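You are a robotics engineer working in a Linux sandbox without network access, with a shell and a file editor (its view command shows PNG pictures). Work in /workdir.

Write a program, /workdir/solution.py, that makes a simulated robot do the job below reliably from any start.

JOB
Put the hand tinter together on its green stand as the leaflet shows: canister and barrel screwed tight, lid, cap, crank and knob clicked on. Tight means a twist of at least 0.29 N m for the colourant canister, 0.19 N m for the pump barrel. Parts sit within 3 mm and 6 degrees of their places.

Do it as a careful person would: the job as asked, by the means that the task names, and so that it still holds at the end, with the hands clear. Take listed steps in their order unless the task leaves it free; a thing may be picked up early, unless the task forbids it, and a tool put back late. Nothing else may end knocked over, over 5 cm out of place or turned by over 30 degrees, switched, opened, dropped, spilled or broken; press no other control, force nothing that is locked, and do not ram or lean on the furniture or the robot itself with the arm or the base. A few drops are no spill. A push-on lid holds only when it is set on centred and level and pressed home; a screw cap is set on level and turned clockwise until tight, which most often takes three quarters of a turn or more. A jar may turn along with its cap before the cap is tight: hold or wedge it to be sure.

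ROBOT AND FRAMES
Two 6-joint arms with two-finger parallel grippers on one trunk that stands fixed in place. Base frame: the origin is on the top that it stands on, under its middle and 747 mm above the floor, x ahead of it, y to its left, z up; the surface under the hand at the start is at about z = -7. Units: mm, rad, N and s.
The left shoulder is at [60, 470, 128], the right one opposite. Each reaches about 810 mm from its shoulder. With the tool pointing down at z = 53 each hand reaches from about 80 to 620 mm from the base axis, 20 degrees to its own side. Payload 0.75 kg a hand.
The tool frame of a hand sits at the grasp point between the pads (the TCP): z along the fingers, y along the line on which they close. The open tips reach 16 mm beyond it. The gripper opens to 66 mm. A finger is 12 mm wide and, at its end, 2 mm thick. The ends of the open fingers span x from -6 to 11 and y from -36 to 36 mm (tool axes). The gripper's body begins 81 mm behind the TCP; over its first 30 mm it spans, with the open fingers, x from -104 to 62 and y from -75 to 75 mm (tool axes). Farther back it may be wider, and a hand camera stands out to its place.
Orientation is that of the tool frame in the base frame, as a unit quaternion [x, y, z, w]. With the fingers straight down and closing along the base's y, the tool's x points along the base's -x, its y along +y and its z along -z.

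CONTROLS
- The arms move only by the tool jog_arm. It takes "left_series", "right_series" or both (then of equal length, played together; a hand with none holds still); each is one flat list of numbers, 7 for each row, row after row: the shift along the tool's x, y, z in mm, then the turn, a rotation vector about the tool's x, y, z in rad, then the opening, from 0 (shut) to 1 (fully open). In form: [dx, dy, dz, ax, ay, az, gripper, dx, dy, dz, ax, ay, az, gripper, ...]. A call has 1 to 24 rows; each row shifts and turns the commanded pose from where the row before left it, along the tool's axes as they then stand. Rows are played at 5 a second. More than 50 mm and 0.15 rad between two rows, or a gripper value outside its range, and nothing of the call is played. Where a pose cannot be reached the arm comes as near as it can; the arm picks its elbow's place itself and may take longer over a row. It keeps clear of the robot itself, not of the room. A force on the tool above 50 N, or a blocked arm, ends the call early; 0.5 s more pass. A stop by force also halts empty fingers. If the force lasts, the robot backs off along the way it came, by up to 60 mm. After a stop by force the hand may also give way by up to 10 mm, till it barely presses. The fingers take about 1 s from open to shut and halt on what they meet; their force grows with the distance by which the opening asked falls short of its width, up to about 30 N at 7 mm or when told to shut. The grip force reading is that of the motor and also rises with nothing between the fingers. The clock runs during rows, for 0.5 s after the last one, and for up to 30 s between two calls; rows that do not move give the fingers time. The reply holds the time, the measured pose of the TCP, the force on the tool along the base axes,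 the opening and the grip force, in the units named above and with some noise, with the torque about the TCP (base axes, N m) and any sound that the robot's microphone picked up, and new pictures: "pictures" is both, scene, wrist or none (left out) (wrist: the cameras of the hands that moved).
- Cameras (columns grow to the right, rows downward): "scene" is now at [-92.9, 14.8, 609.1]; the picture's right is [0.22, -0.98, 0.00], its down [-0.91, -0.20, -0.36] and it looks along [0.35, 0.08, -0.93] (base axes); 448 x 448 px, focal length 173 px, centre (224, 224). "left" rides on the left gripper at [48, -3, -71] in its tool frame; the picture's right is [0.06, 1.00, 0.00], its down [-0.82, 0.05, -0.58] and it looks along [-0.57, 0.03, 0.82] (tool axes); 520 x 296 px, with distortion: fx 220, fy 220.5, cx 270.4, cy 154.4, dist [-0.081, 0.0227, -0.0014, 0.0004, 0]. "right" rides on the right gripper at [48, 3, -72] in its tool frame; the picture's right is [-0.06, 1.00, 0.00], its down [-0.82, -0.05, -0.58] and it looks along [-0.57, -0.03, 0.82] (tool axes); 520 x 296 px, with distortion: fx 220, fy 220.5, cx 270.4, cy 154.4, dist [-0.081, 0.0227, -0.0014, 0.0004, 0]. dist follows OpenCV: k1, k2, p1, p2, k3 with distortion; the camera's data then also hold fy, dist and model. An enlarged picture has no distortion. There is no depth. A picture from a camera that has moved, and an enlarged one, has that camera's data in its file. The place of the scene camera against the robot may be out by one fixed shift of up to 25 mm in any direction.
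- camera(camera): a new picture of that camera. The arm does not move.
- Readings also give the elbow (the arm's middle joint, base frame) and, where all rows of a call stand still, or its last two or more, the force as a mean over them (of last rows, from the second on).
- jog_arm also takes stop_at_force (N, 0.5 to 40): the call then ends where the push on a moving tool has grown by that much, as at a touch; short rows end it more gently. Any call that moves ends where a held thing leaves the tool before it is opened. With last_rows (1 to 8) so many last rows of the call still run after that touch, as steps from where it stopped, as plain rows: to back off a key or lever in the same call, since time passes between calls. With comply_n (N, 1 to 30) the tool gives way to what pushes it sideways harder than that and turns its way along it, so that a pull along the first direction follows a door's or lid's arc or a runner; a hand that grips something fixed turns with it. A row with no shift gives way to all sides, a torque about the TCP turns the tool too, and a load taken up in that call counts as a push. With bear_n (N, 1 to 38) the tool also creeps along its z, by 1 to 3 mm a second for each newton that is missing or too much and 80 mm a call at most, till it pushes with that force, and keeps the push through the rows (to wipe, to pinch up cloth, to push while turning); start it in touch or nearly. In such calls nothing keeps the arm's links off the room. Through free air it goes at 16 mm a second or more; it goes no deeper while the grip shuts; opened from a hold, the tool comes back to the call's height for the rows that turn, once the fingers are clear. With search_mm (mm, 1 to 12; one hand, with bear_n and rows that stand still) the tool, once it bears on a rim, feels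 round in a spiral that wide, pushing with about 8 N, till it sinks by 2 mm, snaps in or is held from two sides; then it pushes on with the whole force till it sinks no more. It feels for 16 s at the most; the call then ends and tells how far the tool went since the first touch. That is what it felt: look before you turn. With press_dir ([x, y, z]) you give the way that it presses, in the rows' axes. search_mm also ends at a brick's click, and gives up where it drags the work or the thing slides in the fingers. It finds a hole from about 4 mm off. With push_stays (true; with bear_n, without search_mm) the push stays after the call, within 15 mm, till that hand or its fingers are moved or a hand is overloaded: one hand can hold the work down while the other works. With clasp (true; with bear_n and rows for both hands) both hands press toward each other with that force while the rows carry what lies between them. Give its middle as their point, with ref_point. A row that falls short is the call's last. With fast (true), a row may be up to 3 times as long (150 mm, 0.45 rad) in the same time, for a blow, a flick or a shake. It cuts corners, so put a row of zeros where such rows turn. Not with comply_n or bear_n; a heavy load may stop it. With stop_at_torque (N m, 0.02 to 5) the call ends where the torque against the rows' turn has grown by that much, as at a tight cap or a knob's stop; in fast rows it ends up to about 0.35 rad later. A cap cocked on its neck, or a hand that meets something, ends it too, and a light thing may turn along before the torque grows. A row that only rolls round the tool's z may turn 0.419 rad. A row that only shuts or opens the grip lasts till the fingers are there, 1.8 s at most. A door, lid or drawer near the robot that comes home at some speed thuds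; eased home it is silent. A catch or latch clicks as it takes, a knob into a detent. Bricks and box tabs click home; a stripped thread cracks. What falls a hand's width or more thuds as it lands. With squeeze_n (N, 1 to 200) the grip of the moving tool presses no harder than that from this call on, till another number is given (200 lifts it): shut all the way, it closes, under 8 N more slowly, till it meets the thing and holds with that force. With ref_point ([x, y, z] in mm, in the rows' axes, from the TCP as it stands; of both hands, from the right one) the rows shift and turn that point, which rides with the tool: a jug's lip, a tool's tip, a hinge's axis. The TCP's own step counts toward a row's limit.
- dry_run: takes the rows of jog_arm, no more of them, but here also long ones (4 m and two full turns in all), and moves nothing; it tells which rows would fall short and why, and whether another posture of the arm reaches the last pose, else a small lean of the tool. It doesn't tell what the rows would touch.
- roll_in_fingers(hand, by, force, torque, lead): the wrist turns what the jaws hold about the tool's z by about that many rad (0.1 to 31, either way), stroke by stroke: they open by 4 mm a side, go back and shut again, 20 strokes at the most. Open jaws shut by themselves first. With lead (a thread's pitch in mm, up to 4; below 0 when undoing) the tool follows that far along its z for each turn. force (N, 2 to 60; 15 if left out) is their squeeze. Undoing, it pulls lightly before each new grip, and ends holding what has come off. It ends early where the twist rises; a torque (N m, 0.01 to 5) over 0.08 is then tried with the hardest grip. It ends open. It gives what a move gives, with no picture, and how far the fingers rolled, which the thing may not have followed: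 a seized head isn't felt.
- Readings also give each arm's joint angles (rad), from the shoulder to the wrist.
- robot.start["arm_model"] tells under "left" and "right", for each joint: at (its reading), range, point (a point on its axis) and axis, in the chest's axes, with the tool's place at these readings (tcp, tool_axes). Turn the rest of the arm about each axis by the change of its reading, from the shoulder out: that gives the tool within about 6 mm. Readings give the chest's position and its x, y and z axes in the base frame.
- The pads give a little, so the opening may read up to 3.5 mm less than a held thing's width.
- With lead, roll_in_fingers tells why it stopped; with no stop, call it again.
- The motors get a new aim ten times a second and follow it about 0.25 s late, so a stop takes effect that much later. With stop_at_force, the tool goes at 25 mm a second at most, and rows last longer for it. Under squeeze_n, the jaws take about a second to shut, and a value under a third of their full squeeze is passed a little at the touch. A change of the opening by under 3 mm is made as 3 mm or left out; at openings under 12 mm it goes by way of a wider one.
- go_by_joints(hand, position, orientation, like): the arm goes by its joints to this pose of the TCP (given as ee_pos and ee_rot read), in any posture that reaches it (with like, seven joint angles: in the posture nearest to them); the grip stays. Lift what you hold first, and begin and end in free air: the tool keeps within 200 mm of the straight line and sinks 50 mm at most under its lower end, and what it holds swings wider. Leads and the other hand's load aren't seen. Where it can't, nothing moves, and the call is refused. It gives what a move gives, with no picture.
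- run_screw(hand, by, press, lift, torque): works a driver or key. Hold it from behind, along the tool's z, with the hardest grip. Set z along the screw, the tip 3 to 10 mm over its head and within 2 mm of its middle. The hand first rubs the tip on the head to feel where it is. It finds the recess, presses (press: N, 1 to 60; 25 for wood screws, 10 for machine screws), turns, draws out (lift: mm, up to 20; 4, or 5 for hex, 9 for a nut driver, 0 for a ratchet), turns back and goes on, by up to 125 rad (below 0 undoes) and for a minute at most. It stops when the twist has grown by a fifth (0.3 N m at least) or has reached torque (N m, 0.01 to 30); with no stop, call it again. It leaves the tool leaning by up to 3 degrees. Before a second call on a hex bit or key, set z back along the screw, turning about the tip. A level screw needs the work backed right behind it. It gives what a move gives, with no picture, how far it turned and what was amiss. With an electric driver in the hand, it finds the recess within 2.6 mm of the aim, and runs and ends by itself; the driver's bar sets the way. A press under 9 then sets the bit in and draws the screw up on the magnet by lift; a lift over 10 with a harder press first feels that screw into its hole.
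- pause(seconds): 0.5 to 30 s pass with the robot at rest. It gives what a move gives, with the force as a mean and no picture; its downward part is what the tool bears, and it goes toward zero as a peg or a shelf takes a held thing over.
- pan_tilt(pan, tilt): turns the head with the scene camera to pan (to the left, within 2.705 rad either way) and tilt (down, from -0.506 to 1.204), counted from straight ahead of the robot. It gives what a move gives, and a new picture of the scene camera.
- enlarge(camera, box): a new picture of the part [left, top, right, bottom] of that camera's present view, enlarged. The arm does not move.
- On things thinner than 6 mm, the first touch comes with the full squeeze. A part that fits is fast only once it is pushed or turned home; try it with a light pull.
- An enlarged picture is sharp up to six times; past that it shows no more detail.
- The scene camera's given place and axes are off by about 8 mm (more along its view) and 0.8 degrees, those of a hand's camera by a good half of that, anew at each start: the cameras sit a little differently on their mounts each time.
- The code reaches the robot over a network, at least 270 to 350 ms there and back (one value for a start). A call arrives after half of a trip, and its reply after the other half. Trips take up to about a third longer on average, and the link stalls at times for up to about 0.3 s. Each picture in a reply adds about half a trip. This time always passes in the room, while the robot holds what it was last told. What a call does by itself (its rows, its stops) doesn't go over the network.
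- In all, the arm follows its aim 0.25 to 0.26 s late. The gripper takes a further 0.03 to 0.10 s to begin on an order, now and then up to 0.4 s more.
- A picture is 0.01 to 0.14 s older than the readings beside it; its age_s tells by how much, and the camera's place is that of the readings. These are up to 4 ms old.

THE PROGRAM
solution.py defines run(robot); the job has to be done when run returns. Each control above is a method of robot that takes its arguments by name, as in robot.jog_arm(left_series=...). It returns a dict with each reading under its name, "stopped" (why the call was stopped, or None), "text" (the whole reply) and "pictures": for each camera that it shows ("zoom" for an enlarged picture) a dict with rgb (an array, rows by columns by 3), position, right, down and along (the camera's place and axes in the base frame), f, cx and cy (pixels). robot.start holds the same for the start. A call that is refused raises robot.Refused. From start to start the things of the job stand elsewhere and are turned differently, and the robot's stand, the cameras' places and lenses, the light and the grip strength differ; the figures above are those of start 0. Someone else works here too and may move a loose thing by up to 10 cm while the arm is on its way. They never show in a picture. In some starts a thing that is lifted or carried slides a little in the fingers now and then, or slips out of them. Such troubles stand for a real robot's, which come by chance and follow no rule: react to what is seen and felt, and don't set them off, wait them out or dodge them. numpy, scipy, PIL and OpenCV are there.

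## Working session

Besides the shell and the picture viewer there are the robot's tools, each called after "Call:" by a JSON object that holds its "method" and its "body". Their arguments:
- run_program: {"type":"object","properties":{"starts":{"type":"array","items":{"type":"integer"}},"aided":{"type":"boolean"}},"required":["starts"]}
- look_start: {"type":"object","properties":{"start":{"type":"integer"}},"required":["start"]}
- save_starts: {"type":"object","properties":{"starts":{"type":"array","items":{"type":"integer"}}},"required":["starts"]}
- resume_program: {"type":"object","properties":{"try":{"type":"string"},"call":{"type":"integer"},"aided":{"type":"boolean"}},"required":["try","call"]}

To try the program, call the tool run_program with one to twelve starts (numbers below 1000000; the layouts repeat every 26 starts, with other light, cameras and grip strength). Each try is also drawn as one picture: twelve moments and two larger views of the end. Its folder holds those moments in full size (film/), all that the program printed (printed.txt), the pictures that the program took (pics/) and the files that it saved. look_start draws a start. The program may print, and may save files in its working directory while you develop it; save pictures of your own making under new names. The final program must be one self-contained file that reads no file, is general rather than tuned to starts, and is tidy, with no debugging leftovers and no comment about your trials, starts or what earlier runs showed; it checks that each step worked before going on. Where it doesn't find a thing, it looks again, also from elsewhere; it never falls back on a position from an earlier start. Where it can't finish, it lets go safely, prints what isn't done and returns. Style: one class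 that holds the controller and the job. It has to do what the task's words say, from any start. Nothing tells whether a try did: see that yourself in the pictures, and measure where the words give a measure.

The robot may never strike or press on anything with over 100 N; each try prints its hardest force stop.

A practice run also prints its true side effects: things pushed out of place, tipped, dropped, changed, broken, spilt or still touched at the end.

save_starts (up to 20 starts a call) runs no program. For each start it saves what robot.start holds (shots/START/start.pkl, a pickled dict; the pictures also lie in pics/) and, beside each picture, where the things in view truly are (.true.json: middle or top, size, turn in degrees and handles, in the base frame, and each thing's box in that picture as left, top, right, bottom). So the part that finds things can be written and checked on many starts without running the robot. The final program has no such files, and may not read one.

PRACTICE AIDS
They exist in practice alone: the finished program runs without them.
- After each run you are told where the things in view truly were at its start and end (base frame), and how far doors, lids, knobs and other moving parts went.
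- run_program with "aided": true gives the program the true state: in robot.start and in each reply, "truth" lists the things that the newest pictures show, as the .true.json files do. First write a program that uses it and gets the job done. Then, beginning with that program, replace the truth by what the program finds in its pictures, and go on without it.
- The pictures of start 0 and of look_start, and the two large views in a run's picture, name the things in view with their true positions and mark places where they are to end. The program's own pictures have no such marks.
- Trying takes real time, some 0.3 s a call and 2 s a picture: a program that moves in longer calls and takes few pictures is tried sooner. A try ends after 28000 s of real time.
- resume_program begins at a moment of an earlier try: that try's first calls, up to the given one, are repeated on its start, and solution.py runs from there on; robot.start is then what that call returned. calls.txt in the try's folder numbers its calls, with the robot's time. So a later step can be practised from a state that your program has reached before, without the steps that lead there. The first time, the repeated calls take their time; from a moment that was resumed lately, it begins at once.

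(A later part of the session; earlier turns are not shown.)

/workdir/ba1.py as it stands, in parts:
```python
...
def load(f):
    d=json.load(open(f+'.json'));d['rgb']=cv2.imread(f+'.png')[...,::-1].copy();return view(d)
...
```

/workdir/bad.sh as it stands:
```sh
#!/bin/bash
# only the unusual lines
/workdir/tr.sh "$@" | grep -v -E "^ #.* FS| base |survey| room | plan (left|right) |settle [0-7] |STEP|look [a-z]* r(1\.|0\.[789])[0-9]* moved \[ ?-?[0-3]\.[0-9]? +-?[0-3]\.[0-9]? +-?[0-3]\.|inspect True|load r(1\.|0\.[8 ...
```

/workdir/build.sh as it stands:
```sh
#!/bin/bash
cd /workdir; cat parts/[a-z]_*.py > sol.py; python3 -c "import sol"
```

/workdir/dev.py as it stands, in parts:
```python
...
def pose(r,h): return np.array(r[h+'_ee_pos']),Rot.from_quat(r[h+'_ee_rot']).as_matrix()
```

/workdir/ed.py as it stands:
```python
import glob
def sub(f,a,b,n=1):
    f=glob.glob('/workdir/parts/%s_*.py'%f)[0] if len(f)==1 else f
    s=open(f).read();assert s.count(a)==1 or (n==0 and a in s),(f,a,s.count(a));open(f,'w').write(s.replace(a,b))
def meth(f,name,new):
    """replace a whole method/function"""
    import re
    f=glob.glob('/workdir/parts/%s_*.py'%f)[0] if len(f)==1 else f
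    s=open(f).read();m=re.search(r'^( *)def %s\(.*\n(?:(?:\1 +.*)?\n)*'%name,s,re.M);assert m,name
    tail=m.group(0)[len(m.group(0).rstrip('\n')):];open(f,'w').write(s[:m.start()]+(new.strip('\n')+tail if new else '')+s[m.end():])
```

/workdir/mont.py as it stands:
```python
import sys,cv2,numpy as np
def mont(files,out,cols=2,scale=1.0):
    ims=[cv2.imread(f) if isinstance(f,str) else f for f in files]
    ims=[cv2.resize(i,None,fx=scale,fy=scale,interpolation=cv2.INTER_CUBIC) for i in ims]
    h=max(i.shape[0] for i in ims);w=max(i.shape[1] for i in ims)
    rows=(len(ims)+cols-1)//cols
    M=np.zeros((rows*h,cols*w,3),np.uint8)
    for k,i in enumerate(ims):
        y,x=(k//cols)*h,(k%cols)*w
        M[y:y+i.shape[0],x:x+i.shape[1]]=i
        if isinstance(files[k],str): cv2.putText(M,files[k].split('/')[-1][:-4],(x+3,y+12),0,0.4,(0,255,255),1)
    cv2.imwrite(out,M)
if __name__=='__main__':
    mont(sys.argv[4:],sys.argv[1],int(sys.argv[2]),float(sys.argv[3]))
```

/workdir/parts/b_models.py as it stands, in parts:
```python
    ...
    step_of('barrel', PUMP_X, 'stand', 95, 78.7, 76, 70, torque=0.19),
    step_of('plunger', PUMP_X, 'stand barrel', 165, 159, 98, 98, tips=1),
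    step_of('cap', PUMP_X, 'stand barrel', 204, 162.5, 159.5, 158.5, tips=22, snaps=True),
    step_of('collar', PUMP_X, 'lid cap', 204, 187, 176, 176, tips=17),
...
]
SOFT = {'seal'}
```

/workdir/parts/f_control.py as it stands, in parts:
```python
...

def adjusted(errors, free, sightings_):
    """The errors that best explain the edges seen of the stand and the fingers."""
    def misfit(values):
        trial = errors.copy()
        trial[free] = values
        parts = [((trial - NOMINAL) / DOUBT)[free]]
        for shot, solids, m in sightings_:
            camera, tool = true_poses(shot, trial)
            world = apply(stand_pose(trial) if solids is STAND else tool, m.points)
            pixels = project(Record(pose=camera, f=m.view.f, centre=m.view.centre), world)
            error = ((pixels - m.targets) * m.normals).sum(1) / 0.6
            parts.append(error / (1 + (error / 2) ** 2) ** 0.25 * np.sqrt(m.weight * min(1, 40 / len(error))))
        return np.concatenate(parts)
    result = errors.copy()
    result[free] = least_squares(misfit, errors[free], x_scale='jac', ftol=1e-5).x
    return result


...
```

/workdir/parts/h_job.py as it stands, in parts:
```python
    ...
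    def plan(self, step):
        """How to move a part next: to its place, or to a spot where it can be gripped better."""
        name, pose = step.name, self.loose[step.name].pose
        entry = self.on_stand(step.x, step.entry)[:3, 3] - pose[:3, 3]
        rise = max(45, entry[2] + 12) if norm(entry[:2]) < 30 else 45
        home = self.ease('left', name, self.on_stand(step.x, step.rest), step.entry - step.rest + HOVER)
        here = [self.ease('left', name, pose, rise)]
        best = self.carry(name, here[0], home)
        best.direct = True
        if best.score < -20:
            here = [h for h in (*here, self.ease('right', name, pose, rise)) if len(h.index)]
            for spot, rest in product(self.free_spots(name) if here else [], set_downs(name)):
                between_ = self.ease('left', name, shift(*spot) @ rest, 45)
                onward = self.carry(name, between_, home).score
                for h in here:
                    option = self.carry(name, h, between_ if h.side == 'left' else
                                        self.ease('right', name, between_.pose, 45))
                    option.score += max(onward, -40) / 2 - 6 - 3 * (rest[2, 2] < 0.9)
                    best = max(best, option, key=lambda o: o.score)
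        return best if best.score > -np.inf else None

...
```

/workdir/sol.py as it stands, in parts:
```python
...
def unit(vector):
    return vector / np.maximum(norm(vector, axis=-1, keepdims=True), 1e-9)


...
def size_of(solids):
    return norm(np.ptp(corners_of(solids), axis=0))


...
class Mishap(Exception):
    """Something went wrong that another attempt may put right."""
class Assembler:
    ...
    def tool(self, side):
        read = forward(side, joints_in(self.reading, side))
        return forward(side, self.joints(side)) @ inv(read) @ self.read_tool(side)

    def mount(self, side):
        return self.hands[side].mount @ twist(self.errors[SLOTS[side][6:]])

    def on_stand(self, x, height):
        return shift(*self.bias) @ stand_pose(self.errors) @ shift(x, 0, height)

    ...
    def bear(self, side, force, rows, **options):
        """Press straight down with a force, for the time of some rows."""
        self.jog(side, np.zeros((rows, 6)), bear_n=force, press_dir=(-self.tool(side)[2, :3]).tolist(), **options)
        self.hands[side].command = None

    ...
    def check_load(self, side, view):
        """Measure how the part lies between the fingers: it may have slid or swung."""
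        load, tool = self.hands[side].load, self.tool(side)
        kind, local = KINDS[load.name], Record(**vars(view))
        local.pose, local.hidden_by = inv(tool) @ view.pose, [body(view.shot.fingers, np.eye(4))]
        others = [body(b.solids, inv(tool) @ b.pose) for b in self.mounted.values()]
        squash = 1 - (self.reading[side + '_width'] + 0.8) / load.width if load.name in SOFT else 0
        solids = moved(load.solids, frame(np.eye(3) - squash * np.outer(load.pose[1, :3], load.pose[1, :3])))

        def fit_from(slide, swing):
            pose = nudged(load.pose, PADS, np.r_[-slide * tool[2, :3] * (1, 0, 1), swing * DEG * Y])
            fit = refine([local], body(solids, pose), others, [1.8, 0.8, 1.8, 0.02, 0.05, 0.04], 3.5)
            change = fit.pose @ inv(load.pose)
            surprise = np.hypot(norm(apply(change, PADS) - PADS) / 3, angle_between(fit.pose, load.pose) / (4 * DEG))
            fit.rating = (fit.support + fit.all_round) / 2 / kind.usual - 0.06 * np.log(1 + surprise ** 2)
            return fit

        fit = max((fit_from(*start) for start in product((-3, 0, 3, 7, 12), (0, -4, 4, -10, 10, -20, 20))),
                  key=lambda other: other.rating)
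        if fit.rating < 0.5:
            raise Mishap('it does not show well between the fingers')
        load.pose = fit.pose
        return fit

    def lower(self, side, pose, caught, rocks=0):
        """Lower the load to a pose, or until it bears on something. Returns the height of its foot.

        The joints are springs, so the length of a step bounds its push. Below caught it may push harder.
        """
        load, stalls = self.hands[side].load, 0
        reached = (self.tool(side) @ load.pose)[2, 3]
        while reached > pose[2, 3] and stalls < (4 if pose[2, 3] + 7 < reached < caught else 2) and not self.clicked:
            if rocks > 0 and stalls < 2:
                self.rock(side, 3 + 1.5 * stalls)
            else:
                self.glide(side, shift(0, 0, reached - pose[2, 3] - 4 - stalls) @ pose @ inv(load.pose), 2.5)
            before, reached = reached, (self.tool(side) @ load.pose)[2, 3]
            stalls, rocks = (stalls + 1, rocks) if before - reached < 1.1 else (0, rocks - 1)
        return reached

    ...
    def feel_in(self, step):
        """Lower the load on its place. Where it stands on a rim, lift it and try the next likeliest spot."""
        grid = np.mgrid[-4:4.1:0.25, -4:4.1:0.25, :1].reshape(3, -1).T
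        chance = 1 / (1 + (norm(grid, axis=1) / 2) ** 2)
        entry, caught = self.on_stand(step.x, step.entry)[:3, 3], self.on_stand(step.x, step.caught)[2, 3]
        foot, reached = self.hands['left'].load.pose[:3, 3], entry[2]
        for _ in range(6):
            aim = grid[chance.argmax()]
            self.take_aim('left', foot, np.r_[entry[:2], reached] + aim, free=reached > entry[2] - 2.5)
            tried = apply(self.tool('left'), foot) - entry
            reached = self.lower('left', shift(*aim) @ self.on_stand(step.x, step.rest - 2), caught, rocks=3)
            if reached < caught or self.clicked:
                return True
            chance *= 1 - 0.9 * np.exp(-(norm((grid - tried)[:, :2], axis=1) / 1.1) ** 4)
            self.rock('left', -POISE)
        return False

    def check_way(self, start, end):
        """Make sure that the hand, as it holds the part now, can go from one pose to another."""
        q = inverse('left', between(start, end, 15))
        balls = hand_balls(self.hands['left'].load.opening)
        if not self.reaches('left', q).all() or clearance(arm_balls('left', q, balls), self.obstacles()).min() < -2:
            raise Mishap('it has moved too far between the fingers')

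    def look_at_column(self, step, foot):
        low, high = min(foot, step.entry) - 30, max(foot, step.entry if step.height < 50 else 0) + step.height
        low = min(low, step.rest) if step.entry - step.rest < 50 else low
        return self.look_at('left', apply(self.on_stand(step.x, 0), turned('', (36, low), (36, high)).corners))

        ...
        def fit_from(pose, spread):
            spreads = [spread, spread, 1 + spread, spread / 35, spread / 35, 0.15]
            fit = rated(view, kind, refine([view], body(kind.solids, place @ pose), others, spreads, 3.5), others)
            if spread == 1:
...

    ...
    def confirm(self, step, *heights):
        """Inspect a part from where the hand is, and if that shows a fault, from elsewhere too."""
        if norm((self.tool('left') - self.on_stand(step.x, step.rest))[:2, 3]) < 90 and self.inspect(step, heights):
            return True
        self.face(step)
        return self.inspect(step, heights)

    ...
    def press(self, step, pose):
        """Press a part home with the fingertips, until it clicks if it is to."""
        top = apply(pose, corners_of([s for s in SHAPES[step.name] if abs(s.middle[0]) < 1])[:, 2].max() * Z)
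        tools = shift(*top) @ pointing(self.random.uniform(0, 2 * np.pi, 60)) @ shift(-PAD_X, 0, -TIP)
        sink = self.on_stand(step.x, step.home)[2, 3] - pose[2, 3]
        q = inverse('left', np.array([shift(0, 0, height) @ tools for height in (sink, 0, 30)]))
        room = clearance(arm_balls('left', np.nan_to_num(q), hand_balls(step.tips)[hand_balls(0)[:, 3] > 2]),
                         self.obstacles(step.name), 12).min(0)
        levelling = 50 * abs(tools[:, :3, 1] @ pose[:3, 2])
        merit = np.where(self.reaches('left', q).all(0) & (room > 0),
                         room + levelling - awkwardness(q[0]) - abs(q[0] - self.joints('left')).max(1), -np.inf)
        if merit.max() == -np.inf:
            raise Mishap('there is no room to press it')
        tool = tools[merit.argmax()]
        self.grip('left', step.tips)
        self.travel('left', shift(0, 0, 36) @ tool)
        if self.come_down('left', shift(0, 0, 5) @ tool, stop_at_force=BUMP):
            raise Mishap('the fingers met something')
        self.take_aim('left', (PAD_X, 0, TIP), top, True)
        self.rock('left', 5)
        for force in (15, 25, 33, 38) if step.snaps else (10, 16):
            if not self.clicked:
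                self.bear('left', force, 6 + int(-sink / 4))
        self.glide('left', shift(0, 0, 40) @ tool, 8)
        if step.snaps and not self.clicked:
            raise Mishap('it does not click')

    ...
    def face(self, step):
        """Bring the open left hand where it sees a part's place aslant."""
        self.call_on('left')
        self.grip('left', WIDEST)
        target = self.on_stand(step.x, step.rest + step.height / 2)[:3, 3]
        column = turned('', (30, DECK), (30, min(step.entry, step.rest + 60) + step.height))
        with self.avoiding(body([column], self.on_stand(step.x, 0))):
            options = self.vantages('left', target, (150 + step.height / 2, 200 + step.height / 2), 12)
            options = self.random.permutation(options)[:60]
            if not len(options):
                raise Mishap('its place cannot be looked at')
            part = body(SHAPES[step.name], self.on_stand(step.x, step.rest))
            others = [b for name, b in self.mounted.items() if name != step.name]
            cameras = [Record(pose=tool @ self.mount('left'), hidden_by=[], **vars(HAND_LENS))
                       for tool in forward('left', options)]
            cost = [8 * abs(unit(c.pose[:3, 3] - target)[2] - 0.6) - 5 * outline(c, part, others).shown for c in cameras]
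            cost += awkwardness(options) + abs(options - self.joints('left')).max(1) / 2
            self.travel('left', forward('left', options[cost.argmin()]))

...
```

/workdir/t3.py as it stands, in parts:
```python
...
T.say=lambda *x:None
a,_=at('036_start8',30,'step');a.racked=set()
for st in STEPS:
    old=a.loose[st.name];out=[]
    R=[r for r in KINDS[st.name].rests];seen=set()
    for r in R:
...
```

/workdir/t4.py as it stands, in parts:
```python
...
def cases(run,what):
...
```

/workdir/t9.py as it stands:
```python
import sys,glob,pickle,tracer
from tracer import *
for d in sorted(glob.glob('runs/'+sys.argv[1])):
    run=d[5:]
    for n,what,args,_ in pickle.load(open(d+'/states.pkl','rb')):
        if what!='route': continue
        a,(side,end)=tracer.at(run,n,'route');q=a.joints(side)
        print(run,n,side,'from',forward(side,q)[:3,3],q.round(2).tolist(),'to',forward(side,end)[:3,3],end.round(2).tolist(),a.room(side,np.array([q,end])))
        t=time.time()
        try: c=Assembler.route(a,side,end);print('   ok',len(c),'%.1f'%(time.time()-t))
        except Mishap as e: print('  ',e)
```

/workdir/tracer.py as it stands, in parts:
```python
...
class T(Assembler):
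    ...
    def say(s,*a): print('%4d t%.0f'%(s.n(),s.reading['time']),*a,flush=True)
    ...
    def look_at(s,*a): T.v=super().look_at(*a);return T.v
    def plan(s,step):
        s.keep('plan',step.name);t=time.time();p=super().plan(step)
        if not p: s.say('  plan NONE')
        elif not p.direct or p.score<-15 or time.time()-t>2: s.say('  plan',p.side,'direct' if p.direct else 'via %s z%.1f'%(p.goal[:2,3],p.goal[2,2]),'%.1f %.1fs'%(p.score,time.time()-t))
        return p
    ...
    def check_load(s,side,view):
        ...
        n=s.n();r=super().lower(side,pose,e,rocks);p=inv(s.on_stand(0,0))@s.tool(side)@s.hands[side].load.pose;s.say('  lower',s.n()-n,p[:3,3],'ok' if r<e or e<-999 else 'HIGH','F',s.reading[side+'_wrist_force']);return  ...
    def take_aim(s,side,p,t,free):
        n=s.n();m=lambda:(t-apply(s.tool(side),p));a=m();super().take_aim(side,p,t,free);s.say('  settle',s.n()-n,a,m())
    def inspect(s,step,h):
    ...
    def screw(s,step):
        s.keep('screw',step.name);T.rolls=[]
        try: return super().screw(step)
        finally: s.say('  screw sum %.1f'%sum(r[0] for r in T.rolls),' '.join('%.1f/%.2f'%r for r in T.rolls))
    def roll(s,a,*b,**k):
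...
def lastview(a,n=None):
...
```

```bash
cd /workdir && sed -i -E "s/sub\('([a-h])_[a-z]+'/sub('\1'/" /tmp/e1.py && PYTHONPATH=. python3 /tmp/e1.py && sed -i 's/between_/staging/g' parts/h_job.py && sed -i 's/sightings_/evidence/g' parts/f_control.py && sed -i 's/def plan(s,step):/def plan(s,step,fav=None):/; s/p=super().plan(step)/p=super().plan(step,fav)/' tracer.py && ./build.sh && python3 t9.py '040*' | grep -v "^040" | cut -c1-60; sed -i "s/,o,2.5)/,o,2.5,9)/" t10.py; python3 t10.py 040_start5 42 seal; python3 t10.py 040_start8 62 seal;  python3 t10.py 040_start0 32 crank; sed -i "s/at('036_start8',30,'step')/at('040_start8',36,'step')/" t3.py; sed -i 's/^    old=a.loose\[st.name\];out=\[\]/    old=a.loose[st.name];out=[]/; s/R=\[r for r in KINDS\[st.name\].rests\]/R=[r for r in KINDS[st.name].rests if st.name in sys.argv[1:] or len(sys.argv)<2]/' t3.py; python3 t3.py seal lid
```

```text
   ok 6 0.1
   there is no room for the hand
   there is no room for the hand
   there is no room for the hand
   ok 6 0.0
   there is no room for the hand
   there is no room for the hand
   there is no room for the hand
   ok 6 0.1
   ok 6 0.1
   ok 6 0.1
   ok 6 0.1
[ 153.9 -370.4   15. ] tilt 90 r0.42 s0.41 a0.50 c0.58 sh0.79
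[142.2 365.4   0.2] tilt 0 r0.72 s0.82 a0.83 c0.54 sh1.00
[284.7 338.2  15.2] tilt 90 r0.49 s0.56 a0.59 c0.52 sh1.00
[-104.7  -83.    15.1] tilt 90 r0.09 s0.39 a0.28 c0.17 sh1.00
[ -79.5 -178.    15.1] tilt 90 r0.11 s0.42 a0.33 c0.18 sh1.00
[ -79.5 -178.    15.1] tilt 90 r0.11 s0.42 a0.33 c0.18 sh1.00
[ -54.7 -272.2   15.2] tilt 90 r0.10 s0.38 a0.31 c0.18 sh1.00
[ -52.6 -280.2   15.1] tilt 90 r0.10 s0.37 a0.30 c0.18 sh1.00
[156.8 529.3  15.1] tilt 90 r0.00 s0.00 a0.00 c-0.03 sh0.00
[148.9 400.8  12.1] tilt 90 r0.19 s0.33 a0.34 c0.35 sh1.00
[336.7 610.5  12.1] tilt 90 r0.09 s0.19 a0.14 c0.36 sh0.91
[132.8 123.3  11.6] tilt 90 r1.04 s0.99 a0.98 c0.94 sh1.00
[247.6 594.9  12. ] tilt 90 r0.09 s0.17 a0.18 c0.30 sh0.62
[345.8  92.4  12.1] tilt 90 r0.49 s0.49 a0.55 c0.58 sh0.90
[317.6 523.7  12. ] tilt 90 r0.16 s0.32 a0.32 c0.31 sh1.00
[ 147.9 -369.2   12. ] tilt 90 r0.50 s0.55 a0.57 c0.64 sh0.45
[247.6 594.9  12. ] tilt 90 r0.09 s0.17 a0.18 c0.30 sh0.62
[ 145.4 -375.1    1. ] tilt 90 r0.33 s0.32 a0.31 c0.53 sh1.00
[162.7 375.7   0.8] tilt 90 r0.88 s0.81 a0.80 c0.57 sh1.00
[294.  630.5   1. ] tilt 90 r0.16 s0.25 a0.23 c0.35 sh1.00
[102.8 212.8   1.1] tilt 90 r0.42 s0.43 a0.43 c0.50 sh1.00
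[296.3 635.9   1.1] tilt 90 r0.14 s0.28 a0.24 c0.28 sh1.00
[-82.2 365.4   5.1] tilt 0 r0.16 s0.60 a0.57 c0.25 sh0.33
seal 0/0 D-9 | 90/0 D-40 | 90/90 D-26 | 90/180 D-25 | 90/270 D-20
canister 
paddle 
lid 0/0 D-6 | 90/0 D-17 | 90/90 D-15 | 90/180 D-14 | 90/270 D-12 | 180/0 v84:-36>D-10
crank 
valve 
barrel 
plunger 
cap 
collar 
knob 
```

```bash
cd /workdir && python3 mont.py /tmp/m.jpg 3 1 runs/040_start0/v0603_load.jpg runs/040_start3/v0607_load.jpg runs/040_start10/v1047_load.jpg runs/040_start3/v0644_inspect.jpg runs/040_start1/v0673_inspect.jpg runs/040_start3/v0764_inspect.jpg
```

```text
(no output)
```

View /tmp/m.jpg

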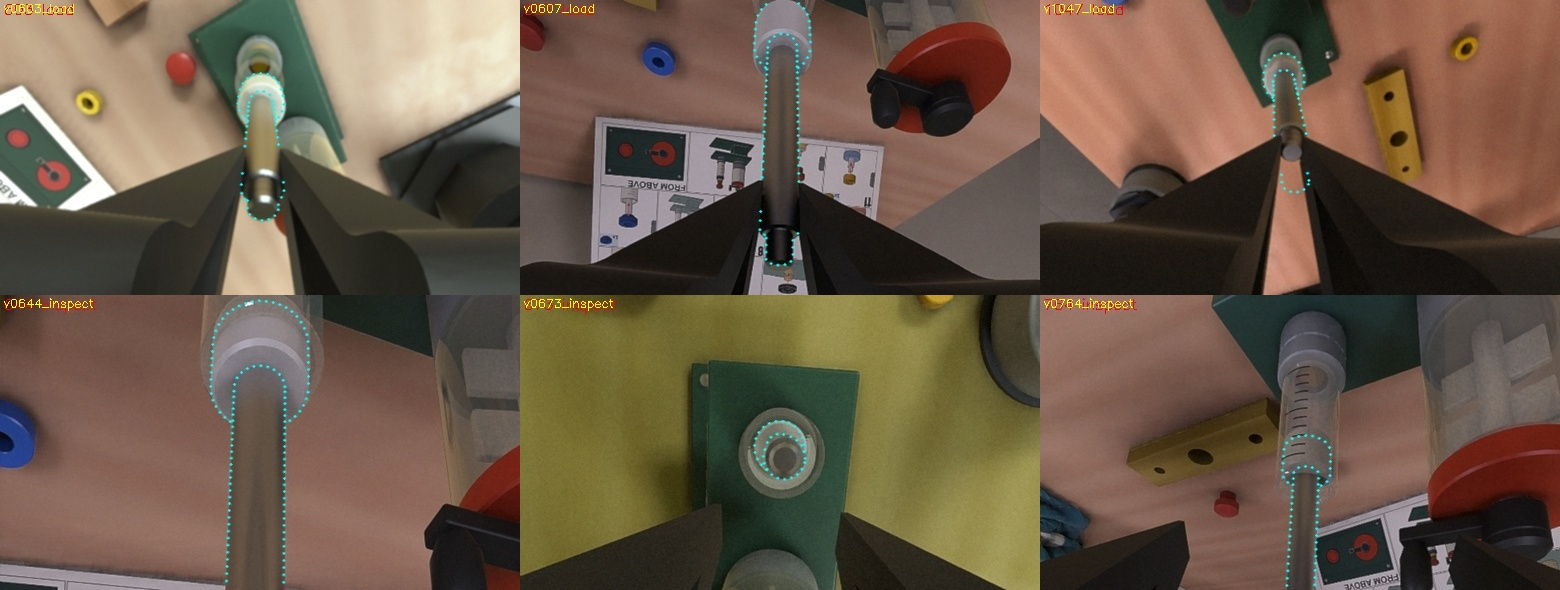

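```bash
cd /workdir && cat > /tmp/e2.py <<'E'
from ed import *
sub('b',"165, 159, 98, 98, tips=1)","165, 163.2, 98, 98, tips=1)")
sub('b',"204, 162.5, 159.5, 158.5","204, 168, 159.5, 158.5")
sub('b',"SOFT = {'seal'}","SOFT, STIFF = {'seal'}, {'plunger'}")
sub('g',"""        fit = max((fit_from(*start) for start in product((-3, 0, 3, 7, 12), (0, -4, 4, -10, 10, -20, 20))),
""","""        slides = [s for s in (-11, -7, -3, 0, 3, 7, 12, 17, 22) if abs(s - 4) < max(9, size_of(solids) / 5)]
        fit = max((fit_from(*start) for start in product(slides, (0, -4, 4, -10, 10, -20, 20))),
""")
sub('h','''        foot, reached = self.hands['left'].load.pose[:3, 3], entry[2]
        for _ in range(6):
            aim = grid[chance.argmax()]
''','''        reached, depth = entry[2], step.caught - 5 if step.name in STIFF else step.rest - 2
        for _ in range(6):
            aim, foot = grid[chance.argmax()], self.hands['left'].load.pose[:3, 3]
''')
sub('h','''self.on_stand(step.x, step.rest - 2), caught, rocks=3)
''','''self.on_stand(step.x, depth), caught, rocks=3)
            if step.name in STIFF:
                reached = self.drive(step, caught)
''')
sub('h','''    def check_way(self''','''    def drive(self, step, caught):
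        """Push a stiff part in, harder each time until it moves. Returns the height of its foot."""
        start = self.foot_height('left')
        for force in (9, 13, 17, 22):
            self.bear('left', force, 5)
            if not start - 5 < self.foot_height('left') < caught:
                break
        self.check_load('left', self.look_at_column(step, step.entry))
        if self.foot_height('left') < caught - 5:
            while start - self.foot_height('left') > 1.5 and start > self.on_stand(step.x, step.home)[2, 3]:
                start = self.foot_height('left')
                self.bear('left', force + 2, 12)
        return self.foot_height('left')

    def check_way(self''')
sub('h',"        reached = (self.tool(side) @ load.pose)[2, 3]\n        while","        reached = self.foot_height(side)\n        while")
sub('h',"reached, (self.tool(side) @ load.pose)[2, 3]","reached, self.foot_height(side)")
sub('f',"    def on_stand(self","""    def foot_height(self, side):
        return (self.tool(side) @ self.hands[side].load.pose)[2, 3]

    def on_stand(self""")
sub('h','''        for force in (15, 25, 33, 38) if step.snaps else (10, 16):
            if not self.clicked:
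                self.bear('left', force, 6 + int(-sink / 4))
''','''        forces, enough = ([15, 25, 33, 38], -6) if step.snaps else ([10, 16, 23, 30], 0.5)
        while forces and not self.clicked and self.tool('left')[2, 3] > tool[2, 3] + sink + enough:
            before = self.tool('left')[2, 3]
            self.bear('left', forces[0], 7)
            if before - self.tool('left')[2, 3] < 6:
                del forces[0]
''')
sub('h','''        low, high = min(foot, step.entry) - 30, max(foot, step.entry if step.height < 50 else 0) + step.height
''','''        low, high = min(foot, step.entry) - 30, max(foot, min(step.entry, step.caught + 30)) + step.height
''')
sub('h','''        if norm((self.tool('left') - self.on_stand(step.x, step.rest))[:2, 3]) < 90 and self.inspect(step, heights):
''','''        top, tool = self.on_stand(step.x, step.rest + step.height), self.tool('left')
        aslant = unit((tool @ self.mount('left') - top)[:3, 3])[2] < 0.975
        if aslant and norm((tool - top)[:2, 3]) < 90 and self.inspect(step, heights):
''')
sub('h',"(30, min(step.entry, step.rest + 60) + step.height)","(30, min(step.entry, step.caught + 60) + step.height)")
sub('tracer.py',"    def take_aim(","""    def drive(s,step,c):
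        n=s.n();r=super().drive(step,c);s.say('  drive %.1f'%(r-s.on_stand(0,0)[2,3]),' '.join('%d:%.0f/%.0f'%(k['bear_n'],x['left_ee_pos'][2],x['left_wrist_force'][2]) for _,k,x in s.robot.log[n+1:] if 'bear_n' in k));return r
    def take_aim(""")
E
PYTHONPATH=. python3 /tmp/e2.py && ./build.sh && python3 - <<'E'
from t4 import *
for s in (10,3):
  for a,(side,) in cases(f'040_start{s}','check_load'):
    if a.hands[side].load.name in('plunger','paddle','barrel','canister') and a.n()<1100: a.check_load(side,lastview(a))
E
```

```text
Traceback (most recent call last):
  File "/tmp/e2.py", line 5, in <module>
    sub('g',"""        fit = max((fit_from(*start) for start in product((-3, 0, 3, 7, 12), (0, -4, 4, -10, 10, -20, 20))),
    ~~~^^^^^^^^^^^^^^^^^^^^^^^^^^^^^^^^^^^^^^^^^^^^^^^^^^^^^^^^^^^^^^^^^^^^^^^^^^^^^^^^^^^^^^^^^^^^^^^^^^^^^^^^^^^^^^^^^^^
  File "/workdir/ed.py", line 4, in sub
    s=open(f).read();assert s.count(a)==1 or (n==0 and a in s),(f,a,s.count(a));open(f,'w').write(s.replace(a,b))
                            ^^^^^^^^^^^^^^^^^^^^^^^^^^^^^^^^^^
AssertionError: ('/workdir/parts/g_seeing.py', '        fit = max((fit_from(*start) for start in product((-3, 0, 3, 7, 12), (0, -4, 4, -10, 10, -20, 20))),\n', 0)
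```

```bash
cd /workdir && sed -i "2,4d; s/^sub('g',/sub('h',/" /tmp/e2.py && PYTHONPATH=. python3 /tmp/e2.py && ./build.sh && python3 - <<'E'
from t4 import *
for s in (10,3):
  for a,(side,) in cases(f'040_start{s}','check_load'):
    if a.hands[side].load.name in('plunger','paddle','barrel','canister') and a.n()<1100: print(a.hands[side].load.name,end='');a.check_load(side,lastview(a))
E
```

```text
canister  86 t191   load r0.99 sh0.56 [ 0.6  0.  -0.8] [ 0.2 -0.8 -1. ]
paddle 203 t405   load r1.06 sh0.88 [-0.3  0.6  0. ] [0.3 0.3 0.4]
barrel 480 t900   load r1.23 sh1.00 [-0.7  0.1 -1.3] [-0.1  0.2 -0.3]
barrel 509 t960   load r0.91 sh0.98 [-0.3  0.1 -0.3] [0.6 0.3 0. ]
plunger 675 t1237   load r0.98 sh0.71 [ 0.3 -0.7 -1.1] [-0.4  0.2 -1. ]
plunger 728 t1304   load r0.95 sh0.74 [0.3 0.3 1. ] [0.5 1.9 1.2]
plunger 792 t1386   load r1.08 sh0.75 [0.  0.1 0.4] [0.4 1.4 0.9]
plunger 879 t1518   load r0.92 sh0.91 [-0.7  0.1  0.1] [0.2 0.4 0. ]
plunger 933 t1587   load r0.94 sh0.92 [ 0.1 -0.2  0.2] [0.1 0.1 0. ]
plunger 968 t1633   load r0.93 sh0.91 [-0.1  0.   0.1] [-0.1 -0.1 -0. ]
plunger1047 t1752   load r0.76 sh0.85 [-0.2  0.1 12.1] [ 0.7  3.9 -0.1]
canister 100 t233   load r0.95 sh0.77 [-0.  -0.  -0.4] [ 0.2 -0.5 -0.4]
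paddle 165 t365   load r0.83 sh0.90 [ 0.4  0.2 -2.1] [ 0.   0.  -0.1]
barrel 421 t831   load r1.01 sh1.00 [-0.2 -0.3  0.2] [-0.3  0.1 -1. ]
barrel 449 t890   load r1.04 sh0.98 [-0.1  0.2  0.2] [-0.  -0.2  0.1]
plunger 607 t1123   load r0.87 sh0.86 [1.9 0.4 2.7] [ 0.2  0.8 -0.4]
plunger 683 t1249   load r1.05 sh0.92 [-0.4  0.5  0.1] [-0.1  0.7  0. ]
plunger 719 t1294   load r1.02 sh0.92 [-0.3 -0.5  0.2] [-0.1  1.   0. ]
plunger 802 t1426   load r1.05 sh0.91 [0.1 0.4 0.1] [ 0.5  0.  -0. ]
plunger 867 t1504   load r1.05 sh0.91 [ 0.2 -0.4  0.4] [-0.7 -0.6 -0. ]
plunger 917 t1566   load r1.07 sh0.92 [-0.2  0.7  0. ] [ 0.2 -0.1 -0. ]
```

```bash
cd /workdir && cat > /tmp/e3.py <<'E'
from ed import *
sub('h',"        if fit.rating < 0.5:\n            raise Mishap('it does not show well between the fingers')","        if fit.rating < 0.5 or self.reading[side + '_width'] < 0.75 * load.width:\n            raise Mishap('it does not lie well between the fingers')")
sub('h',"(-11, -7, -3, 0, 3, 7, 12, 17, 22)","(-11, -7, -3, 0, 3, 7, 12, 17)")
E
PYTHONPATH=. python3 /tmp/e3.py && ./build.sh && sed -i 's/| lower .\* ok |/| lower .* ok |torque grew|/' bad.sh && sed -i "s/' '.join('%.1f\/%.2f'%r for r in T.rolls))/'n%d'%len(T.rolls),' '.join('%.1f\/%.2f'%r for r in T.rolls[-4:]))/" tracer.py && grep -n "screw sum" tracer.py
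```

```text
109:        finally: s.say('  screw sum %.1f'%sum(r[0] for r in T.rolls),'n%d'%len(T.rolls),' '.join('%.1f/%.2f'%r for r in T.rolls[-4:]))
```

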